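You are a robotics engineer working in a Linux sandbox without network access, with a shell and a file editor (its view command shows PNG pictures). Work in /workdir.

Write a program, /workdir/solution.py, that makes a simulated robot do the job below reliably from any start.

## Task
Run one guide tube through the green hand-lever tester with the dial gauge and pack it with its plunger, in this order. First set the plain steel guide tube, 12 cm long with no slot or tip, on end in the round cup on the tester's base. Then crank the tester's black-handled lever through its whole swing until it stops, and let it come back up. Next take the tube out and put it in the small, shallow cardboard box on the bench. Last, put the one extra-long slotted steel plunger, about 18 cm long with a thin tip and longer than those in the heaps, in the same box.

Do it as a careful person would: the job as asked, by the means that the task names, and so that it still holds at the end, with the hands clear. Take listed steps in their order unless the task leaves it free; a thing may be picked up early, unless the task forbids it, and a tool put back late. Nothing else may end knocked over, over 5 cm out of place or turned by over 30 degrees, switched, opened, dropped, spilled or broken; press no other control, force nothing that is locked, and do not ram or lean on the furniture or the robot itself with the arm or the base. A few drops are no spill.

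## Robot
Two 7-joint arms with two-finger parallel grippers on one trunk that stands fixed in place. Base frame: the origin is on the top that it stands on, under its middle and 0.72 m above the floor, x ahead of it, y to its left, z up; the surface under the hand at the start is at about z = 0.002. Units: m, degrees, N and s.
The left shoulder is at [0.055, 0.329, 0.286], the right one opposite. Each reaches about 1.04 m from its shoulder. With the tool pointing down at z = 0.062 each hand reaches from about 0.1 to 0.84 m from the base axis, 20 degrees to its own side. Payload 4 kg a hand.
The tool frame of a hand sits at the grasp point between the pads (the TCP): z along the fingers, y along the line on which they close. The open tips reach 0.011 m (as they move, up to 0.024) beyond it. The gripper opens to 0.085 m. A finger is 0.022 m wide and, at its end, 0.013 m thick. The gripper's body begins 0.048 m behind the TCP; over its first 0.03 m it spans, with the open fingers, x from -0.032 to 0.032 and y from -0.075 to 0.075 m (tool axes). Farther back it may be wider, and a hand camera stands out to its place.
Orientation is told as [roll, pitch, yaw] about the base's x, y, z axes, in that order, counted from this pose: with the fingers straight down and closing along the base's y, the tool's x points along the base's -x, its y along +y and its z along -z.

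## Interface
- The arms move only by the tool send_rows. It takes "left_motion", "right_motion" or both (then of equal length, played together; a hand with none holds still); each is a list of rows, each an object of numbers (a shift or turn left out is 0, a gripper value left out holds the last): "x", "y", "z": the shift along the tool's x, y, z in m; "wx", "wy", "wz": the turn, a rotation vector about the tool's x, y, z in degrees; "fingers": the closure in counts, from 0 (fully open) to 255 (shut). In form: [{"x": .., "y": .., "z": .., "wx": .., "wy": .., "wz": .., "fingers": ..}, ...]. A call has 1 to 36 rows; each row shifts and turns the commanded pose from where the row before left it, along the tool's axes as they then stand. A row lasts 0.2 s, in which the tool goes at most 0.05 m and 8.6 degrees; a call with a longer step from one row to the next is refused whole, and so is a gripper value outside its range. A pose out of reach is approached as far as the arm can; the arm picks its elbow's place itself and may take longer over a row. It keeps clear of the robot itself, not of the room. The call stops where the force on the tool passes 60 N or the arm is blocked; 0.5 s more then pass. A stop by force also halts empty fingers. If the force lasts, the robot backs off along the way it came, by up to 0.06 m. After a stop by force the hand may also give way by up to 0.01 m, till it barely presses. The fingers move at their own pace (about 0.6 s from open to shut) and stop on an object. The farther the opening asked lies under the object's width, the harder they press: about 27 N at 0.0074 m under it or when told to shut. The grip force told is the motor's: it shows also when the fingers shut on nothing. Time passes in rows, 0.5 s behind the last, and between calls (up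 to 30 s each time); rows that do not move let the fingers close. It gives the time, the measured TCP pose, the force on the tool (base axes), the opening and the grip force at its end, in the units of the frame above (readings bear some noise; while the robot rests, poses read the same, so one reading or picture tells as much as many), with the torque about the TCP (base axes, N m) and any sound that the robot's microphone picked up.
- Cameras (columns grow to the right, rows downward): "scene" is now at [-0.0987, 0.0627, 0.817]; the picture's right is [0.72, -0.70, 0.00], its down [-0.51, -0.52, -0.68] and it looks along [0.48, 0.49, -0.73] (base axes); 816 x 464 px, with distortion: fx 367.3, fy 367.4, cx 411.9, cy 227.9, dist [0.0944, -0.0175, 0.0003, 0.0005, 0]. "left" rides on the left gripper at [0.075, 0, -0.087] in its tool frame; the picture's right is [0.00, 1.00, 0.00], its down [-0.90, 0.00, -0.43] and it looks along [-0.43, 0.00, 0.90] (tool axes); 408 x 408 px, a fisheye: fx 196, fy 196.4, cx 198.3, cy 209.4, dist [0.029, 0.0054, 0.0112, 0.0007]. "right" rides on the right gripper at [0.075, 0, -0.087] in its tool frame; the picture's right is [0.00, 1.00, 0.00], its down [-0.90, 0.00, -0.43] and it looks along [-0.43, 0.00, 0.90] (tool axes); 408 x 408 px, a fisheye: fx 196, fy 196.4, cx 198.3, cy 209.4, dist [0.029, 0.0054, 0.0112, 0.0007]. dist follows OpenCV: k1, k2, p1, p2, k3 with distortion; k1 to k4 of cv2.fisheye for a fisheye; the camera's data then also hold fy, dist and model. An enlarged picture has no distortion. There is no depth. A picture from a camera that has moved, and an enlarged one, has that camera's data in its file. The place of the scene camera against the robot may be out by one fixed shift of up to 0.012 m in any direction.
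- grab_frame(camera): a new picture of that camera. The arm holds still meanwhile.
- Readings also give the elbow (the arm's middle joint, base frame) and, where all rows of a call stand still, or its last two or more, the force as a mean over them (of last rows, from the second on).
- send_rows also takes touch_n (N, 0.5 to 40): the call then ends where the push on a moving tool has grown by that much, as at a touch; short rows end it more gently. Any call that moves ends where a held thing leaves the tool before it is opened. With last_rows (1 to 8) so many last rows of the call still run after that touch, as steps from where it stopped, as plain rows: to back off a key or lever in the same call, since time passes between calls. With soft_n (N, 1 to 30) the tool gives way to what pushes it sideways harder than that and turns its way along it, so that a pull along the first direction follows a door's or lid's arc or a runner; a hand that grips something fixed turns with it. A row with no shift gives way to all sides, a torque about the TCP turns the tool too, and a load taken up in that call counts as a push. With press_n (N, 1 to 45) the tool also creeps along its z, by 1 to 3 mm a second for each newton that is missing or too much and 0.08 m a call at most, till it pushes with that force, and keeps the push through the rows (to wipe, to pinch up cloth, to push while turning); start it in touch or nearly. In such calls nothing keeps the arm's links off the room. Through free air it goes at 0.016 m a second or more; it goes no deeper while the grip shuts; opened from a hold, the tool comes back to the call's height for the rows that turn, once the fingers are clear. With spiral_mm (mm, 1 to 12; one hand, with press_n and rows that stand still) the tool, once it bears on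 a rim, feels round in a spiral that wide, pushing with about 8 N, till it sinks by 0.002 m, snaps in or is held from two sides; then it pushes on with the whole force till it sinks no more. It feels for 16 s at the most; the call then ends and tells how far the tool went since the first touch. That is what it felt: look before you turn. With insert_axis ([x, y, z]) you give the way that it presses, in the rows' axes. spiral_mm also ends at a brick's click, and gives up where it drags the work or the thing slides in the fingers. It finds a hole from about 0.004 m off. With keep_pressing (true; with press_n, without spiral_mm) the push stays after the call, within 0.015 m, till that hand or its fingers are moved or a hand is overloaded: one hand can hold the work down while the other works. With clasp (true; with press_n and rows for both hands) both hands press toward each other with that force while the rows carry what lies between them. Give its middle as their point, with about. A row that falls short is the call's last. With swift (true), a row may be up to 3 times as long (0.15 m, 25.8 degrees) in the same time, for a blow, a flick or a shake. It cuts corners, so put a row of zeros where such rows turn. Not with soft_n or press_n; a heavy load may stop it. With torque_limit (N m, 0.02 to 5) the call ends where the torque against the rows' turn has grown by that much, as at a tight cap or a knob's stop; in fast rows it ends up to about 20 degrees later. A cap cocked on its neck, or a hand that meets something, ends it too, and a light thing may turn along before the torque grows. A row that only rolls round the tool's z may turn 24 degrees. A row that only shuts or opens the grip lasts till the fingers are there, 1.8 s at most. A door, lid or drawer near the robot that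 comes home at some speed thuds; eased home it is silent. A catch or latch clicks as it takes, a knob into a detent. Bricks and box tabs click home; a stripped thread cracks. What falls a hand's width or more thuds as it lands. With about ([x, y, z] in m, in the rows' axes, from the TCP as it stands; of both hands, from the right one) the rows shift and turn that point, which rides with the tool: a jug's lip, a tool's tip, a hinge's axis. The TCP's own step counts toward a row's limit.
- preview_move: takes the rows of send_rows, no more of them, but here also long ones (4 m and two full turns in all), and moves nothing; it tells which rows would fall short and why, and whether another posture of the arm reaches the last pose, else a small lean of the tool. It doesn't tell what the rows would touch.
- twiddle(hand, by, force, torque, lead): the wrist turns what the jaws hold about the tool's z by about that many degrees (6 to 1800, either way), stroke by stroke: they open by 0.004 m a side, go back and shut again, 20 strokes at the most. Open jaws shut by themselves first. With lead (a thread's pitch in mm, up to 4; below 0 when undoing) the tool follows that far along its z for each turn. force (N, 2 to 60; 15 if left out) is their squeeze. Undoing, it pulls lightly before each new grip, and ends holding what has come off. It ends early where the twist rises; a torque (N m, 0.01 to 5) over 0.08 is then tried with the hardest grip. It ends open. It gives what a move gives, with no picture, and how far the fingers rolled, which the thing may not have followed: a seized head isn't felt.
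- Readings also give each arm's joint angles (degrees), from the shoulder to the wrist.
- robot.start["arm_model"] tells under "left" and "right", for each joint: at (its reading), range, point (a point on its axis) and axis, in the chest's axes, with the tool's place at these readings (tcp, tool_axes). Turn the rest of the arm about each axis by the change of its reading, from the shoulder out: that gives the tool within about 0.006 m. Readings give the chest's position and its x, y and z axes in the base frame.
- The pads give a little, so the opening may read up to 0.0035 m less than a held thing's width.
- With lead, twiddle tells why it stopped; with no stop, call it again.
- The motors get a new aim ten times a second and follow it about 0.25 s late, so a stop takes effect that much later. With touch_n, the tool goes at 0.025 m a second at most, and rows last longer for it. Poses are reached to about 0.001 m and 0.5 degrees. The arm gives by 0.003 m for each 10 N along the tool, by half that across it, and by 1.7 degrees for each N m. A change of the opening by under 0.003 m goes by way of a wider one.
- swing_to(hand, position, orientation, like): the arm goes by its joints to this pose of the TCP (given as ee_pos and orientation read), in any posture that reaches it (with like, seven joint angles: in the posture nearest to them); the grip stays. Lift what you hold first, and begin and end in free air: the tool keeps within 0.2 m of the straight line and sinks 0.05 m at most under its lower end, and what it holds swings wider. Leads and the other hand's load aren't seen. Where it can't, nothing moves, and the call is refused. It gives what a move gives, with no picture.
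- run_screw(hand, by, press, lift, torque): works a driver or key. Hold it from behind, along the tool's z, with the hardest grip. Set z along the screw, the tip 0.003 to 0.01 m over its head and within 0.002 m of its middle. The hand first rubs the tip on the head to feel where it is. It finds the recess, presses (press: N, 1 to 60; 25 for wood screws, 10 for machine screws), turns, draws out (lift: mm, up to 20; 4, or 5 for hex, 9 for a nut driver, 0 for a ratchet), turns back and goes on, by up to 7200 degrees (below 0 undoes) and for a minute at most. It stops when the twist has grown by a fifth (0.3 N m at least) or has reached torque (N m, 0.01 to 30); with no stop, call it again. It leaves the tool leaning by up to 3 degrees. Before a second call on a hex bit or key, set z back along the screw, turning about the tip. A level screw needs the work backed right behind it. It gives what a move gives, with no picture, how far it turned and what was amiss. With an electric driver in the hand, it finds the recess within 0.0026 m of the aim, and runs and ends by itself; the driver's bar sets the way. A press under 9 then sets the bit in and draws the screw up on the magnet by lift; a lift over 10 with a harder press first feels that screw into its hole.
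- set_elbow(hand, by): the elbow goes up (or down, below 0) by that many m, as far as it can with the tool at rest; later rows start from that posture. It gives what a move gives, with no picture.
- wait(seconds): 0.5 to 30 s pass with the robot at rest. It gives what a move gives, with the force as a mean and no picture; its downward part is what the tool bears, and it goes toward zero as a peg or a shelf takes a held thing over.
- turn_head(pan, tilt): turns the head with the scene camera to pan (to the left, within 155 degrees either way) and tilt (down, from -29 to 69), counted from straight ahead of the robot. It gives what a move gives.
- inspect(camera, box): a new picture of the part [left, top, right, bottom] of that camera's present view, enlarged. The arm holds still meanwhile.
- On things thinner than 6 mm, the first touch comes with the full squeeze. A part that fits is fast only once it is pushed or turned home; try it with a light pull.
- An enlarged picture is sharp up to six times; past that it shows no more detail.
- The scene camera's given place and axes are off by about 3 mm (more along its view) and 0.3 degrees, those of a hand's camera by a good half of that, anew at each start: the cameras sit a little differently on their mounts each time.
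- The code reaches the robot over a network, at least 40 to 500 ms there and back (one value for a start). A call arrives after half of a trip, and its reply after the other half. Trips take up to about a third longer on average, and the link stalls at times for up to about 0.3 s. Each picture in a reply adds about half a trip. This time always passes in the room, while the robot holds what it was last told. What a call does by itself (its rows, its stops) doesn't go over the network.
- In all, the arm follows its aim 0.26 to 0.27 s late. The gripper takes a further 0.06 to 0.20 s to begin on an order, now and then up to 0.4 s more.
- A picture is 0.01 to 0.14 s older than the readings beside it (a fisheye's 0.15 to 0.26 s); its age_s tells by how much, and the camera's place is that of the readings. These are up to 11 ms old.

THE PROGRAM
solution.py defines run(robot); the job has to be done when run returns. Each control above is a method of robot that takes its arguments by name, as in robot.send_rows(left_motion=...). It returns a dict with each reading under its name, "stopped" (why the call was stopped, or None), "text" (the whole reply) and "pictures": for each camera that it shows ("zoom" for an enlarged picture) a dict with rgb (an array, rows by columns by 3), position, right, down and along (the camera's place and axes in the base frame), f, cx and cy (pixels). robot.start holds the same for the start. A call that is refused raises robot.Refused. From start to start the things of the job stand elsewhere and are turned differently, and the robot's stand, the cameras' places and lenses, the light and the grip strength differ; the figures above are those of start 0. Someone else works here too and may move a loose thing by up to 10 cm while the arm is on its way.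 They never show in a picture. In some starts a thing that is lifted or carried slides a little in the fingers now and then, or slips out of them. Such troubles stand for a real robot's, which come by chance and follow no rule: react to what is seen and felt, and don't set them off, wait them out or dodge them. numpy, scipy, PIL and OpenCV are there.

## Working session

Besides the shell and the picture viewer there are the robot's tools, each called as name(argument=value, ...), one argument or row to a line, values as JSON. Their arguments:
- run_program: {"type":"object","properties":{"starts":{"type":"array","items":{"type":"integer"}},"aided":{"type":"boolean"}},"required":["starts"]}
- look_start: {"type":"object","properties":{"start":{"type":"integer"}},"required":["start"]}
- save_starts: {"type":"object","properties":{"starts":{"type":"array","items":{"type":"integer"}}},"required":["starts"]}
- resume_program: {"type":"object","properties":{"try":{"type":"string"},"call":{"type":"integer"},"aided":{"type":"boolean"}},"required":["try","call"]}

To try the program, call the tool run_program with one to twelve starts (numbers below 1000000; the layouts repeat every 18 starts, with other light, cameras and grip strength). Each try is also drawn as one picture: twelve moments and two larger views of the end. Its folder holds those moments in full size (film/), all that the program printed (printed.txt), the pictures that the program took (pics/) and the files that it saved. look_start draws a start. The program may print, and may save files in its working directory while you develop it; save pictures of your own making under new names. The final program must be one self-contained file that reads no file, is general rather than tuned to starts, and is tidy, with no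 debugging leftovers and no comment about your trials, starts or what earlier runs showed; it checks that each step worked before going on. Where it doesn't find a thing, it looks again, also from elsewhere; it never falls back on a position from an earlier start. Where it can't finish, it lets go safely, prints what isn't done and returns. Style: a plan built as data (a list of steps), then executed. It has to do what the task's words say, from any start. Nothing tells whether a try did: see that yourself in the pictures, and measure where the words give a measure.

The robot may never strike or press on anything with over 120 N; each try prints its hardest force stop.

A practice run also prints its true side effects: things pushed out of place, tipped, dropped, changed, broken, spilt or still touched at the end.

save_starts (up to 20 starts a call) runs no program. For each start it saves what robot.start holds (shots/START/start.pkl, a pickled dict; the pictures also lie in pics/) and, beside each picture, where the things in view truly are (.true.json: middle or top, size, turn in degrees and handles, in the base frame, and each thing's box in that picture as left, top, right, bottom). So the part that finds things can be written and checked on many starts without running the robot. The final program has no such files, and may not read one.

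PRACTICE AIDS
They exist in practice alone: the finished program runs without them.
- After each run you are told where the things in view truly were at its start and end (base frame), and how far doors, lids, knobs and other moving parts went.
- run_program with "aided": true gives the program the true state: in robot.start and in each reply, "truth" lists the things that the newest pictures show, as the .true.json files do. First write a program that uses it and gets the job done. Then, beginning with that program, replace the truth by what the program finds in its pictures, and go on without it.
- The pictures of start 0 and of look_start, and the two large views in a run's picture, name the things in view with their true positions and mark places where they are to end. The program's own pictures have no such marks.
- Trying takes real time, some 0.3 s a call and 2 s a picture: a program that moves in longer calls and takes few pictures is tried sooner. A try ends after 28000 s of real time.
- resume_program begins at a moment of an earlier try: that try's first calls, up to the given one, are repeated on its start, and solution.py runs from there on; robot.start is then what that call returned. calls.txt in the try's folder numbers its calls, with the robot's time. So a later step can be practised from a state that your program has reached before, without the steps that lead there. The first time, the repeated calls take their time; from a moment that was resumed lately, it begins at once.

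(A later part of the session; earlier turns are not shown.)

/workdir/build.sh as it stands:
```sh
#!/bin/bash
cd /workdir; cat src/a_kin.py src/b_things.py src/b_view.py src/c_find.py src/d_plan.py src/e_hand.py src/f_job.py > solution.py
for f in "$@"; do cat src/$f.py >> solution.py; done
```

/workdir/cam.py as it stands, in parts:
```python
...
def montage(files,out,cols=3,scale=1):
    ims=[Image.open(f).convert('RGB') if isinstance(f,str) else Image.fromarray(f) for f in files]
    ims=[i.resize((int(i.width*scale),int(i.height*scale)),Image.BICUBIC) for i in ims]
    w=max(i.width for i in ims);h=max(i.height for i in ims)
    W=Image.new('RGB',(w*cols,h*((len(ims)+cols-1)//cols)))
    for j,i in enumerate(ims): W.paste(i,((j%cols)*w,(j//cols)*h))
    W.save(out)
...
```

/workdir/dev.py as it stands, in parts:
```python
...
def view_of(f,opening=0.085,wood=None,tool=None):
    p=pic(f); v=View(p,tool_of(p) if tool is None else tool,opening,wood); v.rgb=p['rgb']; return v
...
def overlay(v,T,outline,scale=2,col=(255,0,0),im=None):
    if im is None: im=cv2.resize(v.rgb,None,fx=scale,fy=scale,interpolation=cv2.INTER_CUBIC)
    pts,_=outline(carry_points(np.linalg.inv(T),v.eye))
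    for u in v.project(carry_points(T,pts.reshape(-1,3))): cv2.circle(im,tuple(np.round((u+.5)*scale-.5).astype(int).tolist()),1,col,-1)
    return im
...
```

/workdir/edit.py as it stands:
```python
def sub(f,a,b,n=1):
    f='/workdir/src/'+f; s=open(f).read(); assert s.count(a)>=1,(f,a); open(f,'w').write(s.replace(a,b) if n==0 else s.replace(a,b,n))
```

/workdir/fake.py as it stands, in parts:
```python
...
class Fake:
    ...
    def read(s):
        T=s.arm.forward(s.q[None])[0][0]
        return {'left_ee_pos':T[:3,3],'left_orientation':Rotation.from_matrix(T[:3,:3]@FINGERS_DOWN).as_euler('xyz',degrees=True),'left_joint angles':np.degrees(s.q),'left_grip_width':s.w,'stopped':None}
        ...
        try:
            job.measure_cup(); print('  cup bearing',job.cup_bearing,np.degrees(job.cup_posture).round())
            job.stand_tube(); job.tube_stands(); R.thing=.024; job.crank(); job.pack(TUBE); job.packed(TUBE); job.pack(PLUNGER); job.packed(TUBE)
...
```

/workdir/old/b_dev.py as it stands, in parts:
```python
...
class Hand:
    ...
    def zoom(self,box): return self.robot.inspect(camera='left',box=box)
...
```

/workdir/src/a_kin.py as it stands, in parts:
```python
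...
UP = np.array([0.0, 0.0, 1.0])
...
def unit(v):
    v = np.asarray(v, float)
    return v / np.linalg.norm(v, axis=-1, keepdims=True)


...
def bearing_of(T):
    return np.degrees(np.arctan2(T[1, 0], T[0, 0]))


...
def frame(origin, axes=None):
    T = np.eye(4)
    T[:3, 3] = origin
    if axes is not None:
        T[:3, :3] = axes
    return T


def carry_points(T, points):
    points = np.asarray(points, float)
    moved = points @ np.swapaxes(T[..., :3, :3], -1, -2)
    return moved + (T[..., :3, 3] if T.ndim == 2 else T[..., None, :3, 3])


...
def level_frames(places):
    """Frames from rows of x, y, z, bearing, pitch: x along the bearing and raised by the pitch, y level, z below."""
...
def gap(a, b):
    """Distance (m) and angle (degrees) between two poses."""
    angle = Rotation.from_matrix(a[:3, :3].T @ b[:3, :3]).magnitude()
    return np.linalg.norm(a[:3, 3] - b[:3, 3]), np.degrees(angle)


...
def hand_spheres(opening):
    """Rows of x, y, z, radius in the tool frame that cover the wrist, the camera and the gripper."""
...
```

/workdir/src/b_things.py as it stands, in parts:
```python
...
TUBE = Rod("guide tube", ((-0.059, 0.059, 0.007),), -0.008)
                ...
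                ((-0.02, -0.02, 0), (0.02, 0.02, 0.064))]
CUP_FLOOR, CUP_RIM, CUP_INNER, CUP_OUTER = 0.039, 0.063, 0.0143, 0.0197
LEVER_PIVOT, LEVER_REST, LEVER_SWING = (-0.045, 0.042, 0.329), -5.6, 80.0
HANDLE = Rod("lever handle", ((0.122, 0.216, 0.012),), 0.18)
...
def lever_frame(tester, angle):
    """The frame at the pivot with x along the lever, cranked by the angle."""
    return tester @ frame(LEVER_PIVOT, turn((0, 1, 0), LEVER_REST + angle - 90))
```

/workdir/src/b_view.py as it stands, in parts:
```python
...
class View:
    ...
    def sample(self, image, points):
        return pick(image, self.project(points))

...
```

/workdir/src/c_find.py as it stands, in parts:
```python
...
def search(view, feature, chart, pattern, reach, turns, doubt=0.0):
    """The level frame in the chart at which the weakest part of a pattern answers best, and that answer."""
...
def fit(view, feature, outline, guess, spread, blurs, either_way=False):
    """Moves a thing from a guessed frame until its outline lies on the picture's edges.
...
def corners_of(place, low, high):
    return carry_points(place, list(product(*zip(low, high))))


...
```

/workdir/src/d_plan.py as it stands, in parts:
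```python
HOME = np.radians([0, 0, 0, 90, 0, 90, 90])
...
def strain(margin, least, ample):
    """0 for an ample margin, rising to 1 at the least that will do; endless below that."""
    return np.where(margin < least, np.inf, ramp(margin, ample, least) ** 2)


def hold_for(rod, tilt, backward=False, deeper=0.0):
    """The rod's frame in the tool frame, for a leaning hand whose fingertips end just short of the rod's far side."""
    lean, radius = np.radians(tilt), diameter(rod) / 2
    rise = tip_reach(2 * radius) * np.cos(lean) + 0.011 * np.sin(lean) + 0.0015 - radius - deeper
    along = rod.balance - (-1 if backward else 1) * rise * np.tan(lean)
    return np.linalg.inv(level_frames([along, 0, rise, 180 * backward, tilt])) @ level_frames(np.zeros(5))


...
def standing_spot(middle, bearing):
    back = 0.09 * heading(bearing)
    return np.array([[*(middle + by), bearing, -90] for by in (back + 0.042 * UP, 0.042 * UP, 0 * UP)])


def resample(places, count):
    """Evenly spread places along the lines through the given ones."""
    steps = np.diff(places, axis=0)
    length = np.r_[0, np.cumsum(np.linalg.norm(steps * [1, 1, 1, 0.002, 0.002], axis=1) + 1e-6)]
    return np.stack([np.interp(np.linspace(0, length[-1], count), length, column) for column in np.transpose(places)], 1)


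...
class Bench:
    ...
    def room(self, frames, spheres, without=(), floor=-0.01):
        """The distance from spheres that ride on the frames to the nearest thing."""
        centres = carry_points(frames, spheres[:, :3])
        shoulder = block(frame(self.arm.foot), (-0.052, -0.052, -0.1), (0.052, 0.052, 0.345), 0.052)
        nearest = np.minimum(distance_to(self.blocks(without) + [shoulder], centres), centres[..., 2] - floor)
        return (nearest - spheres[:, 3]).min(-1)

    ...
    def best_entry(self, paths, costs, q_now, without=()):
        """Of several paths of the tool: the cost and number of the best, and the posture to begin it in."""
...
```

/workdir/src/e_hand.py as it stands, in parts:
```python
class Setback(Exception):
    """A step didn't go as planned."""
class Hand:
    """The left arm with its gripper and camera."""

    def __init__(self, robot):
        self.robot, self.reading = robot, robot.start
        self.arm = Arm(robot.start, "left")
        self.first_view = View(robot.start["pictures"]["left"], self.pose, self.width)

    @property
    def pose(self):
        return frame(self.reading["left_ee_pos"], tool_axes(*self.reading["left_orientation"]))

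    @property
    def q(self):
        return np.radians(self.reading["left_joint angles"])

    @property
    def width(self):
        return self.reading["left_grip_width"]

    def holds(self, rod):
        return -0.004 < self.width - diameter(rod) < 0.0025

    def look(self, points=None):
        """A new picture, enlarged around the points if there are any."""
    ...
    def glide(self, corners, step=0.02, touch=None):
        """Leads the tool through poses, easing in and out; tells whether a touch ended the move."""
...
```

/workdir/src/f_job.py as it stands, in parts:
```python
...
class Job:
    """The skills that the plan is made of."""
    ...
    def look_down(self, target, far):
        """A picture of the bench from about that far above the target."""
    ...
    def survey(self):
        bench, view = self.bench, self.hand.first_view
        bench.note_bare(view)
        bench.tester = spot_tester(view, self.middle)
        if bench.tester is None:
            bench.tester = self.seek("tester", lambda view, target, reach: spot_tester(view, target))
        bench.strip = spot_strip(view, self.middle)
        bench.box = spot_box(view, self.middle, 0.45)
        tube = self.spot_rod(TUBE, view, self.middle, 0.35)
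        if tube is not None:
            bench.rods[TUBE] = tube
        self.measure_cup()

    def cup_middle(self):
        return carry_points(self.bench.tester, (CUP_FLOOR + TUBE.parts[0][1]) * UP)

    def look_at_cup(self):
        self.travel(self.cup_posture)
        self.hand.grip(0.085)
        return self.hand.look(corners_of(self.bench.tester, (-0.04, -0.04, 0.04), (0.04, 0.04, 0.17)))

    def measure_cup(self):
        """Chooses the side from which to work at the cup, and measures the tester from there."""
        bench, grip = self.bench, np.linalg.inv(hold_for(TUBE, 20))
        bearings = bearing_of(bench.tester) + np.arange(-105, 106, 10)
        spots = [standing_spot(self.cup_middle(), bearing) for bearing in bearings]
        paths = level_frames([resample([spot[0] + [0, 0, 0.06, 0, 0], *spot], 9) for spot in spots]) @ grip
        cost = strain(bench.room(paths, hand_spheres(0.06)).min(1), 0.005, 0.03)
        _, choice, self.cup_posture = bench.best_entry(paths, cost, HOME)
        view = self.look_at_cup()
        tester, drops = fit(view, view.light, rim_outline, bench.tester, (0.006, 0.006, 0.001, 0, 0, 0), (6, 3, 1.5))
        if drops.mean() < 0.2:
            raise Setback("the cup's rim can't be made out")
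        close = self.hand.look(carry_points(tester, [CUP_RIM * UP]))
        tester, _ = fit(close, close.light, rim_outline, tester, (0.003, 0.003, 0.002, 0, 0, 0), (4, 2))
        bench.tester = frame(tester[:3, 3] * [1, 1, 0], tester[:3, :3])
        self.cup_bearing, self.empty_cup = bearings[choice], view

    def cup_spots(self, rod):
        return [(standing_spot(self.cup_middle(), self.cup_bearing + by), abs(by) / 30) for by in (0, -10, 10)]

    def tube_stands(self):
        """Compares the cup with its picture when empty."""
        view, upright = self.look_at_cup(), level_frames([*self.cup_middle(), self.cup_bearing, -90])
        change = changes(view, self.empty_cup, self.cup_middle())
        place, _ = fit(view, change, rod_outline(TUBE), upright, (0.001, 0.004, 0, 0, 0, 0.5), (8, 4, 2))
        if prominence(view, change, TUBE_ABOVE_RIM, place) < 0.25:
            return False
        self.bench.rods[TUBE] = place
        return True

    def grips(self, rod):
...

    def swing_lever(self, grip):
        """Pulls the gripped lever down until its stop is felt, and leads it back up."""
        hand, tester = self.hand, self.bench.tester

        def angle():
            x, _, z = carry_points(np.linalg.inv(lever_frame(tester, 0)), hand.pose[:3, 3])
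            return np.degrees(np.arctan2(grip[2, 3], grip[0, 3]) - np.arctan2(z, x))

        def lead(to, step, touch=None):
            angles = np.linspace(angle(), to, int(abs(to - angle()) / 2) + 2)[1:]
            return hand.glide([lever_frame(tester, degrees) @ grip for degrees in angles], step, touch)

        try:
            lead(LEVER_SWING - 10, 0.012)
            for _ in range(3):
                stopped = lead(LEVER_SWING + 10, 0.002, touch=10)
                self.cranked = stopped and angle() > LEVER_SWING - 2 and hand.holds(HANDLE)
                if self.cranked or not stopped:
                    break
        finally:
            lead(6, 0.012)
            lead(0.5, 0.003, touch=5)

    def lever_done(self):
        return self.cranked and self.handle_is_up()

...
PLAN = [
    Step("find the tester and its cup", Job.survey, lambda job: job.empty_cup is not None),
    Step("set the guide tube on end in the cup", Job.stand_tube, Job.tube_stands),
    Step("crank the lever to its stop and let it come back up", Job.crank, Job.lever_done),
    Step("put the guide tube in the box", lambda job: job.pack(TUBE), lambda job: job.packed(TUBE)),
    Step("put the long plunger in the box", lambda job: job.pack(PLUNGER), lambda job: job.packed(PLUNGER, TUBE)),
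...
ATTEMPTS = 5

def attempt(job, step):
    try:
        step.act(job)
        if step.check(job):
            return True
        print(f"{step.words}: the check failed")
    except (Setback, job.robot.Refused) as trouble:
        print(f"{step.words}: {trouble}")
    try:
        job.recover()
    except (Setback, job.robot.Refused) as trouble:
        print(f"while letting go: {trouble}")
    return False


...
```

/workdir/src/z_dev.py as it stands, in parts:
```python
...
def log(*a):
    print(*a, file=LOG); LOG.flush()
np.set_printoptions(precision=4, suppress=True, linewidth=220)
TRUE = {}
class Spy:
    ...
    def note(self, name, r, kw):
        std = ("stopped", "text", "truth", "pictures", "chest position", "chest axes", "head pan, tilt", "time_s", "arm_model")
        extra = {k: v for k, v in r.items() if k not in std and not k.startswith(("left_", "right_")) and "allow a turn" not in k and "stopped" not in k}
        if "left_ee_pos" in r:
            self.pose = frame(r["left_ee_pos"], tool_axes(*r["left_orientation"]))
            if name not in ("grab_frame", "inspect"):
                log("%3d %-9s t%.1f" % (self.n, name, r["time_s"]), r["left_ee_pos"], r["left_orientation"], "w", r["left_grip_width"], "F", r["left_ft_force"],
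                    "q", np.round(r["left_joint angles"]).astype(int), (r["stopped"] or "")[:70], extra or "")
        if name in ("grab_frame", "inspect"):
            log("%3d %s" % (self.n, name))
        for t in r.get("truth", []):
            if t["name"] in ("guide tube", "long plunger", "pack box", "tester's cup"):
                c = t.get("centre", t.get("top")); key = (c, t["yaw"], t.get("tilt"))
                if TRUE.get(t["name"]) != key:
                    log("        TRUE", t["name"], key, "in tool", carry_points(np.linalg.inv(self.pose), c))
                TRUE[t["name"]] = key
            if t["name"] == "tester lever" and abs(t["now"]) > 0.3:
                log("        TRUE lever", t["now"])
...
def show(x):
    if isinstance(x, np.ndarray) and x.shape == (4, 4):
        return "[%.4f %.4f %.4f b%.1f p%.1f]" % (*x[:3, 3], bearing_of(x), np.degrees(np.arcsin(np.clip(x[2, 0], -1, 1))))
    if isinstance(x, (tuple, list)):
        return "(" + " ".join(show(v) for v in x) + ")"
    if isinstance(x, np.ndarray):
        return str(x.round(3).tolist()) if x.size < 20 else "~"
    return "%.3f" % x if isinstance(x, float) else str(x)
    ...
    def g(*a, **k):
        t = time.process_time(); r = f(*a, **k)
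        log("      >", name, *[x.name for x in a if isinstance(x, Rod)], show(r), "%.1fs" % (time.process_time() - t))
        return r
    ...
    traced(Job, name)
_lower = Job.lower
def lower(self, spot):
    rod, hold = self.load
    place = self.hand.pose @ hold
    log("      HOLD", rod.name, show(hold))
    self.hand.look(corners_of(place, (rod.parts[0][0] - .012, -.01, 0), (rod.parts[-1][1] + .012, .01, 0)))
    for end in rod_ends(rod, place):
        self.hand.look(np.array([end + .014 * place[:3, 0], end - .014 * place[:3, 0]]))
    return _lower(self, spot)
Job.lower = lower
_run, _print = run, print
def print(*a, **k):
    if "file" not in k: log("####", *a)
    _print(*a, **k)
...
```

```bash
cd /workdir; for s in 1 2 3 5; do f=runs/010_start$s/log.txt; grep "TRUE tester's cup" $f | head -1 | cut -c14-50;  grep "> fit" $f | head -1 | cut -c1-60; awk '/inspect/{f=1} /Done: find/{exit} f' $f | grep fit | cut -c1-130; grep -B2 "> lower" $f | grep "TRUE\|lower" | cut -c1-120; done
```

```text
tester's cup ([0.36, 0.635, 0.039], 9
      > fit ([0.3602 0.6301 0.0000 b-0.9 p0.0] [0.442, 0.611
      > fit ([0.3563 0.6412 -0.0011 b-0.9 p0.0] [0.516, 0.411, 0.022, 0.424, 0.666, 0.705, 0.607, 0.586]) 0.0s
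      > fit ([0.3557 0.6416 -0.0014 b-0.9 p0.0] [0.545, 0.286, 0.066, 0.371, 0.604, 0.751, 0.649, 0.529]) 0.0s
        TRUE guide tube ([0.355, 0.643, 0.123], -63.0, 179) in tool [ 0.0062 -0.0002  0.0283]
      > lower 0.024 0.0s
        TRUE guide tube ([0.357, 0.637, 0.098], -63.0, 179) in tool [0.0062 0.0003 0.0289]
      > lower -0.000 0.0s
tester's cup ([0.31, 0.635, 0.039], 9
      > fit ([0.3106 0.6323 0.0000 b0.3 p0.0] [0.546, 0.535,
      > fit ([0.3088 0.6381 -0.0010 b0.3 p0.0] [0.575, 0.41, 0.034, 0.403, 0.831, 0.674, 0.65, 0.645]) 0.0s
      > fit ([0.3085 0.6382 -0.0011 b0.3 p0.0] [0.582, 0.295, 0.079, 0.353, 0.72, 0.689, 0.678, 0.575]) 0.0s
        TRUE guide tube ([0.308, 0.638, 0.098], -60.0, 180) in tool [ 0.0077 -0.0001  0.0255]
      > lower 0.000 0.0s
        TRUE guide tube ([0.546, 0.428, 0.016], -105.0, 90) in tool [0.009  0.0002 0.0155]
      > lower 0.004 0.0s
        TRUE long plunger ([0.33, 0.361, 0.01], -1.0, 90) in tool [ 0.0217 -0.0002  0.0424]
      > lower 0.002 0.0s
        TRUE pack box ([0.573, 0.45, 0.004], -164.0, None) in tool [0.0297 0.0012 0.0244]
        TRUE long plunger ([0.572, 0.449, 0.015], -113.0, 90) in tool [0.0304 0.     0.0134]
      > lower -0.001 0.0s
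tester's cup ([0.31, 0.585, 0.039], 9
      > fit ([0.3035 0.5849 0.0000 b0.4 p0.0] [0.643, 0.481,
      > fit ([0.3100 0.5836 -0.0033 b0.4 p0.0] [0.284, 0.239, -0.033, 0.503, 0.662, 0.637, 0.586, 0.446]) 0.0s
      > fit ([0.3082 0.5852 -0.0046 b0.4 p0.0] [0.326, 0.14, 0.053, 0.442, 0.635, 0.731, 0.643, 0.446]) 0.0s
        TRUE guide tube ([0.308, 0.585, 0.098], -51.0, 180) in tool [0.0049 0.     0.024 ]
      > lower -0.003 0.0s
        TRUE guide tube ([0.583, 0.301, 0.015], -81.0, 90) in tool [0.0046 0.0001 0.0183]
      > lower 0.004 0.0s
        TRUE long plunger ([0.611, 0.278, 0.03], 68.0, 90) in tool [ 0.0212 -0.0003  0.0388]
      > lower 0.015 0.0s
tester's cup ([0.36, 0.585, 0.039], 9
      > fit ([0.3584 0.5837 0.0000 b-0.1 p0.0] [0.531, 0.639
      > fit ([0.3583 0.5884 -0.0010 b-0.1 p0.0] [0.721, 0.683, 0.847, 0.644, 1.092, 0.728, 1.127, 1.444]) 0.1s
      > fit ([0.3581 0.5892 -0.0014 b-0.1 p0.0] [0.739, 0.738, 0.866, 0.488, 0.875, 0.546, 0.953, 1.529]) 0.0s
        TRUE guide tube ([0.358, 0.59, 0.098], -93.0, 180) in tool [0.0059 0.0001 0.0271]
      > lower -0.001 0.0s
        TRUE guide tube ([0.616, 0.305, 0.015], -130.0, 90) in tool [ 0.0072 -0.0001  0.0163]
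      > lower 0.004 0.0s
        TRUE pack box ([0.655, 0.314, 0.004], -9.0, None) in tool [ 0.0147 -0.0009  0.0551]
        TRUE long plunger ([0.654, 0.314, 0.027], 99.0, 90) in tool [ 0.0254 -0.0006  0.0347]
      > lower 0.013 0.0s
```

```bash
cd /workdir; cat > t8.py <<'EOF'
from dev import *
import re
ims=[]
def cup_of(run):
    m=re.search(r"TRUE tester's cup \(\[([\d.]+), ([\d.]+)",open(run+'/log.txt').read()); return np.array([float(m[1]),float(m[2]),0])
for run in sorted(glob.glob('runs/010_*')):
    z=sorted(glob.glob(run+'/pics/*zoom.png')); v0=view_of(run+'/pics/000_left'); v=view_of(z[1],.085,v0.wood); cup=cup_of(run)
    ims.append(overlay(v,frame(cup),rim_outline,1))
    print(v.eye, v.focal, np.linalg.norm(v.eye-cup-CUP_RIM*UP))
    p,_=fit(v,v.light,rim_outline,frame(cup),(.003,.003,0,0,0,0),(6,4,2))
    out=unit(np.cross(UP,v.eye-cup)); r=np.arange(.010,.023,.0002)
    for s in (1,-1):
        L=v.sample(v.light,p[:3,3]+CUP_RIM*UP+s*r[:,None]*out); g=np.gradient(L); print('  ',(p[:3,3]-cup)*1e3,r[g.argmax()],r[g.argmin()],g.max().round(2),g.min().round(2))
montage(ims,'/tmp/m.png',4)
EOF
python3 t8.py
```

```text
[0.5119 0.4735 0.1731] [835.7 835.7] 0.2475436729144981
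   [-2.4181  4.6038  0.    ] 0.014400000000000012 0.019400000000000025 0.23 -0.1
   [-2.4181  4.6038  0.    ] 0.02040000000000003 0.019600000000000027 0.21 -0.12
[0.4659 0.4782 0.1734] [828.2 828.2] 0.2471420846395854
   [0.1007 1.6625 0.    ] 0.014600000000000012 0.019600000000000027 0.27 -0.14
   [0.1007 1.6625 0.    ] 0.020200000000000027 0.019600000000000027 0.26 -0.18
[0.4591 0.4309 0.1742] [806.6 806.6] 0.24154308104352729
   [ 4.2822 -5.6229  0.    ] 0.01380000000000001 0.01820000000000002 0.22 -0.05
   [ 4.2822 -5.6229  0.    ] 0.020000000000000025 0.019200000000000023 0.18 -0.12
[0.415  0.3734 0.1737] [829.3 829.3] 0.245059278542968
   [-1.1221  1.479   0.    ] 0.014600000000000012 0.019000000000000024 0.38 -0.27
   [-1.1221  1.479   0.    ] 0.015000000000000013 0.019400000000000025 0.26 -0.31
```

View /tmp/m.png

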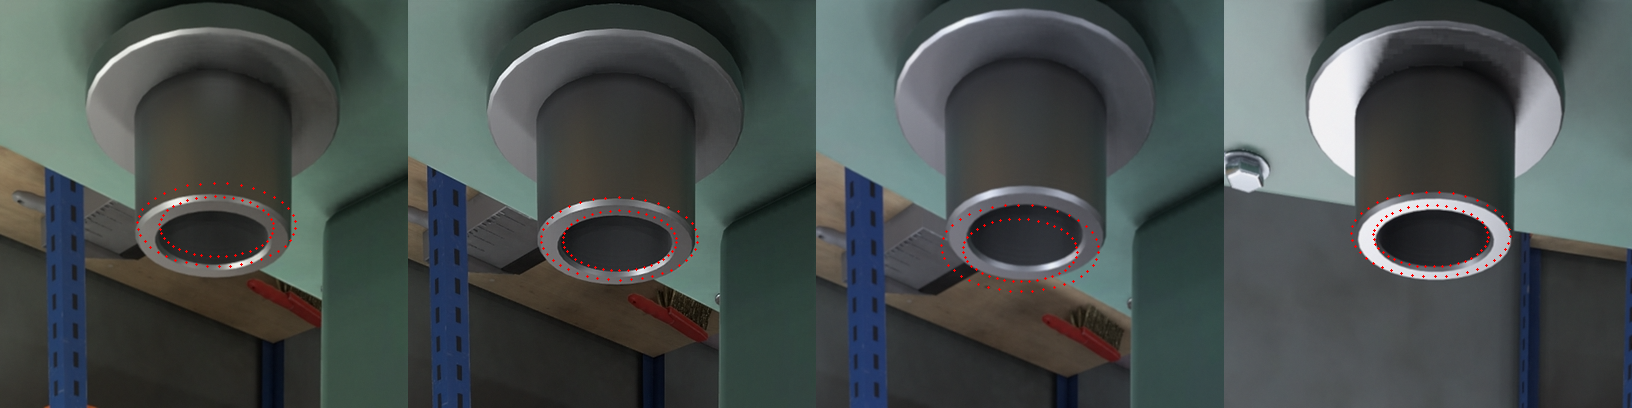

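```bash
cd /workdir; python3 - <<'EOF'
from edit import sub
s=open('src/f_job.py').read()
a=s.index('    def measure_cup(self):'); b=s.index('    def cup_spots')
s=s[:a]+'''    def measure_cup(self):
        bench = self.bench
        self.look_down(bench.tester[:3, 3], 0.28)
        view = self.hand.look(corners_of(bench.tester, (-0.03, -0.03, CUP_RIM), (0.03, 0.03, CUP_RIM)))
        tester, drops = fit(view, view.light, rim_outline, bench.tester, (0.006, 0.006, 0, 0, 0, 0), (12, 6, 3, 1.5))
        if drops.mean() < 0.2:
            raise Setback("the cup's rim can't be made out")
        bench.tester = tester

    def choose_cup_side(self):
        """Chooses the side from which to work at the cup, and takes a picture of the empty cup from there."""
        bench, grip = self.bench, np.linalg.inv(hold_for(TUBE, 20))
        bearings = bearing_of(bench.tester) + np.arange(-105, 106, 10)
        spots = [standing_spot(self.cup_middle(), bearing) for bearing in bearings]
        paths = level_frames([resample([spot[0] + [0, 0, 0.06, 0, 0], *spot], 9) for spot in spots]) @ grip
        cost = strain(bench.room(paths, hand_spheres(0.06)).min(1), 0.005, 0.03)
        _, choice, self.cup_posture = bench.best_entry(paths, cost, HOME)
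        self.empty_cup = self.look_at_cup()
        self.cup_bearing = bearings[choice]

'''+s[b:]
a=s.index('    def swing_lever(self'); b=s.index('    def lever_done')
s=s[:a]+'''    def swing_lever(self, grip):
        """Pulls the gripped lever down until its stop is felt, and leads it back up."""
        hand, tester = self.hand, self.bench.tester

        def lead(to, step):
            """Turns the lever to an angle and tells how hard it then pushes back."""
            x, _, z = carry_points(np.linalg.inv(lever_frame(tester, 0)), hand.pose[:3, 3])
            now = np.degrees(np.arctan2(grip[2, 3], grip[0, 3]) - np.arctan2(z, x))
            angles = np.linspace(now, to, int(abs(to - now) / 2) + 2)[1:]
            hand.glide([lever_frame(tester, degrees) @ grip for degrees in angles], step)
            return hand.force @ lever_frame(tester, to)[:3, 2]

        try:
            free = lead(LEVER_SWING - 4, 0.012)
            stopped = any(lead(LEVER_SWING + by, 0.002) > free + 12 for by in np.arange(-1, 9, 1.5))
            self.cranked = stopped and hand.holds(HANDLE)
        finally:
            lead(6, 0.012)
            lead(0.5, 0.003)

'''+s[b:]
a=s.index('def attempt(job, step):')
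s=s[:a]+'''def guarded(job, step, action):
    """The action's result and whether it ran to its end."""
    try:
        return action(job), True
    except (Setback, job.robot.Refused) as trouble:
        print(f"{step.words}: {trouble}")
        return None, False


def attempt(job, step):
    if not guarded(job, step, step.act)[1]:
        guarded(job, step, Job.recover)
    return guarded(job, step, step.check)[0]


def run(robot):
    job = Job(robot)
    for number, step in enumerate(PLAN):
        if not any(attempt(job, step) for _ in range(ATTEMPTS)):
            print("Not done: " + "; ".join(left.words for left in PLAN[number:]))
            return
        print("Done: " + step.words)
'''
open('src/f_job.py','w').write(s)
sub('f_job.py','''        self.measure_cup()

''','''        self.measure_cup()
        self.choose_cup_side()

''')
sub('f_job.py','''        self.bench.rods[TUBE] = place
        return True
''','''        released = self.bench.rods[TUBE][:3, 3] * [1, 1, 0] + upright[2, 3] * UP
        self.bench.rods[TUBE] = frame(released, upright[:3, :3]) if gap(place, frame(released))[0] < 0.01 else place
        return True
''')
sub('e_hand.py','''    def holds(self, rod):''','''    @property
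    def force(self):
        return np.array(self.reading["left_ft_force"])

    def holds(self, rod):''')
sub('b_things.py','0.0143, 0.0197','0.0143, 0.0194')
EOF
sed -i 's/job.measure_cup();/job.look_down(job.bench.tester[:3,3],.28); print("  look",(job.hand.pose@[*CAMERA,1])[:3]-job.bench.tester[:3,3]); job.choose_cup_side();/; s/.stopped.:None}/"stopped":None,"left_ft_force":[0,0,0]}/' fake.py; python3 fake.py q 0 1 2 3 4 5 | grep "look\|SET\|robot" | cut -c1-60; python3 -c "
from dev import *
print(lever_frame(np.eye(4),80))"
```

```text
  look [ 0.1478 -0.0853  0.222 ]
  robot time 216 cpu 14 margin 21 [[-0.032, 0.013, 0.003, 33
  look [ 0.1478 -0.0853  0.222 ]
  robot time 220 cpu 15 margin 20 [[-0.032, 0.013, 0.003, 33
  look [ 0.1478 -0.0853  0.222 ]
  robot time 253 cpu 20 margin 12 [[0.032, 0.013, 0.003, 147
  look [-0.0853  0.1478  0.222 ]
  robot time 227 cpu 19 margin 13 [[-0.032, -0.013, 0.003, -
  look [-0.0853  0.1478  0.222 ]
  robot time 213 cpu 13 margin 22 [[-0.032, -0.013, 0.003, -
  look [ 0.1478 -0.0853  0.222 ]
  robot time 213 cpu 11 margin 18 [[-0.032, -0.013, 0.003, -
[[ 0.9632  0.     -0.2689 -0.045 ]
 [ 0.      1.      0.      0.042 ]
 [ 0.2689  0.      0.9632  0.329 ]
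 [ 0.      0.      0.      1.    ]]
```

```bash
cd /workdir; python3 - <<'EOF'
from edit import sub
s=open('src/z_dev.py').read()
a=s.index('_lower = Job.lower'); b=s.index('Job.lower = lower')
s=s[:a]+'''_lower = Job.lower
import pickle
def lower(self, spot):
    rod, hold = self.load
    place = self.hand.pose @ hold
    log("      HOLD", rod.name, show(hold))
    views = [self.hand.look(corners_of(place, (rod.parts[0][0] - .012, -.01, 0), (rod.parts[-1][1] + .012, .01, 0)))]
    for x in sorted({x for part in rod.parts for x in part[:2]}):
        views.append(self.hand.look(carry_points(place, [(x - .014, 0, 0), (x + .014, 0, 0)])))
    pickle.dump(dict(rod=rod.name, hold=hold, pose=self.hand.pose, width=self.hand.width, wood=self.hand.first_view.wood, pics=PICS[-len(views):], true=TRUE.get(rod.name)), open("hold_%03d.pkl" % self.robot.n, "wb"))
    return _lower(self, spot)
'''+s[b:]
open('src/z_dev.py','w').write(s)
sub('z_dev.py','TRUE = {}','TRUE, PICS = {}, []')
sub('z_dev.py','''            log("%3d %s" % (self.n, name))
''','''            log("%3d %s" % (self.n, name), "pic", len(PICS)); PICS.append(dict(next(iter(r["pictures"].values()))))
''')
EOF
./build.sh z_dev
```

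```text
(no output)
```

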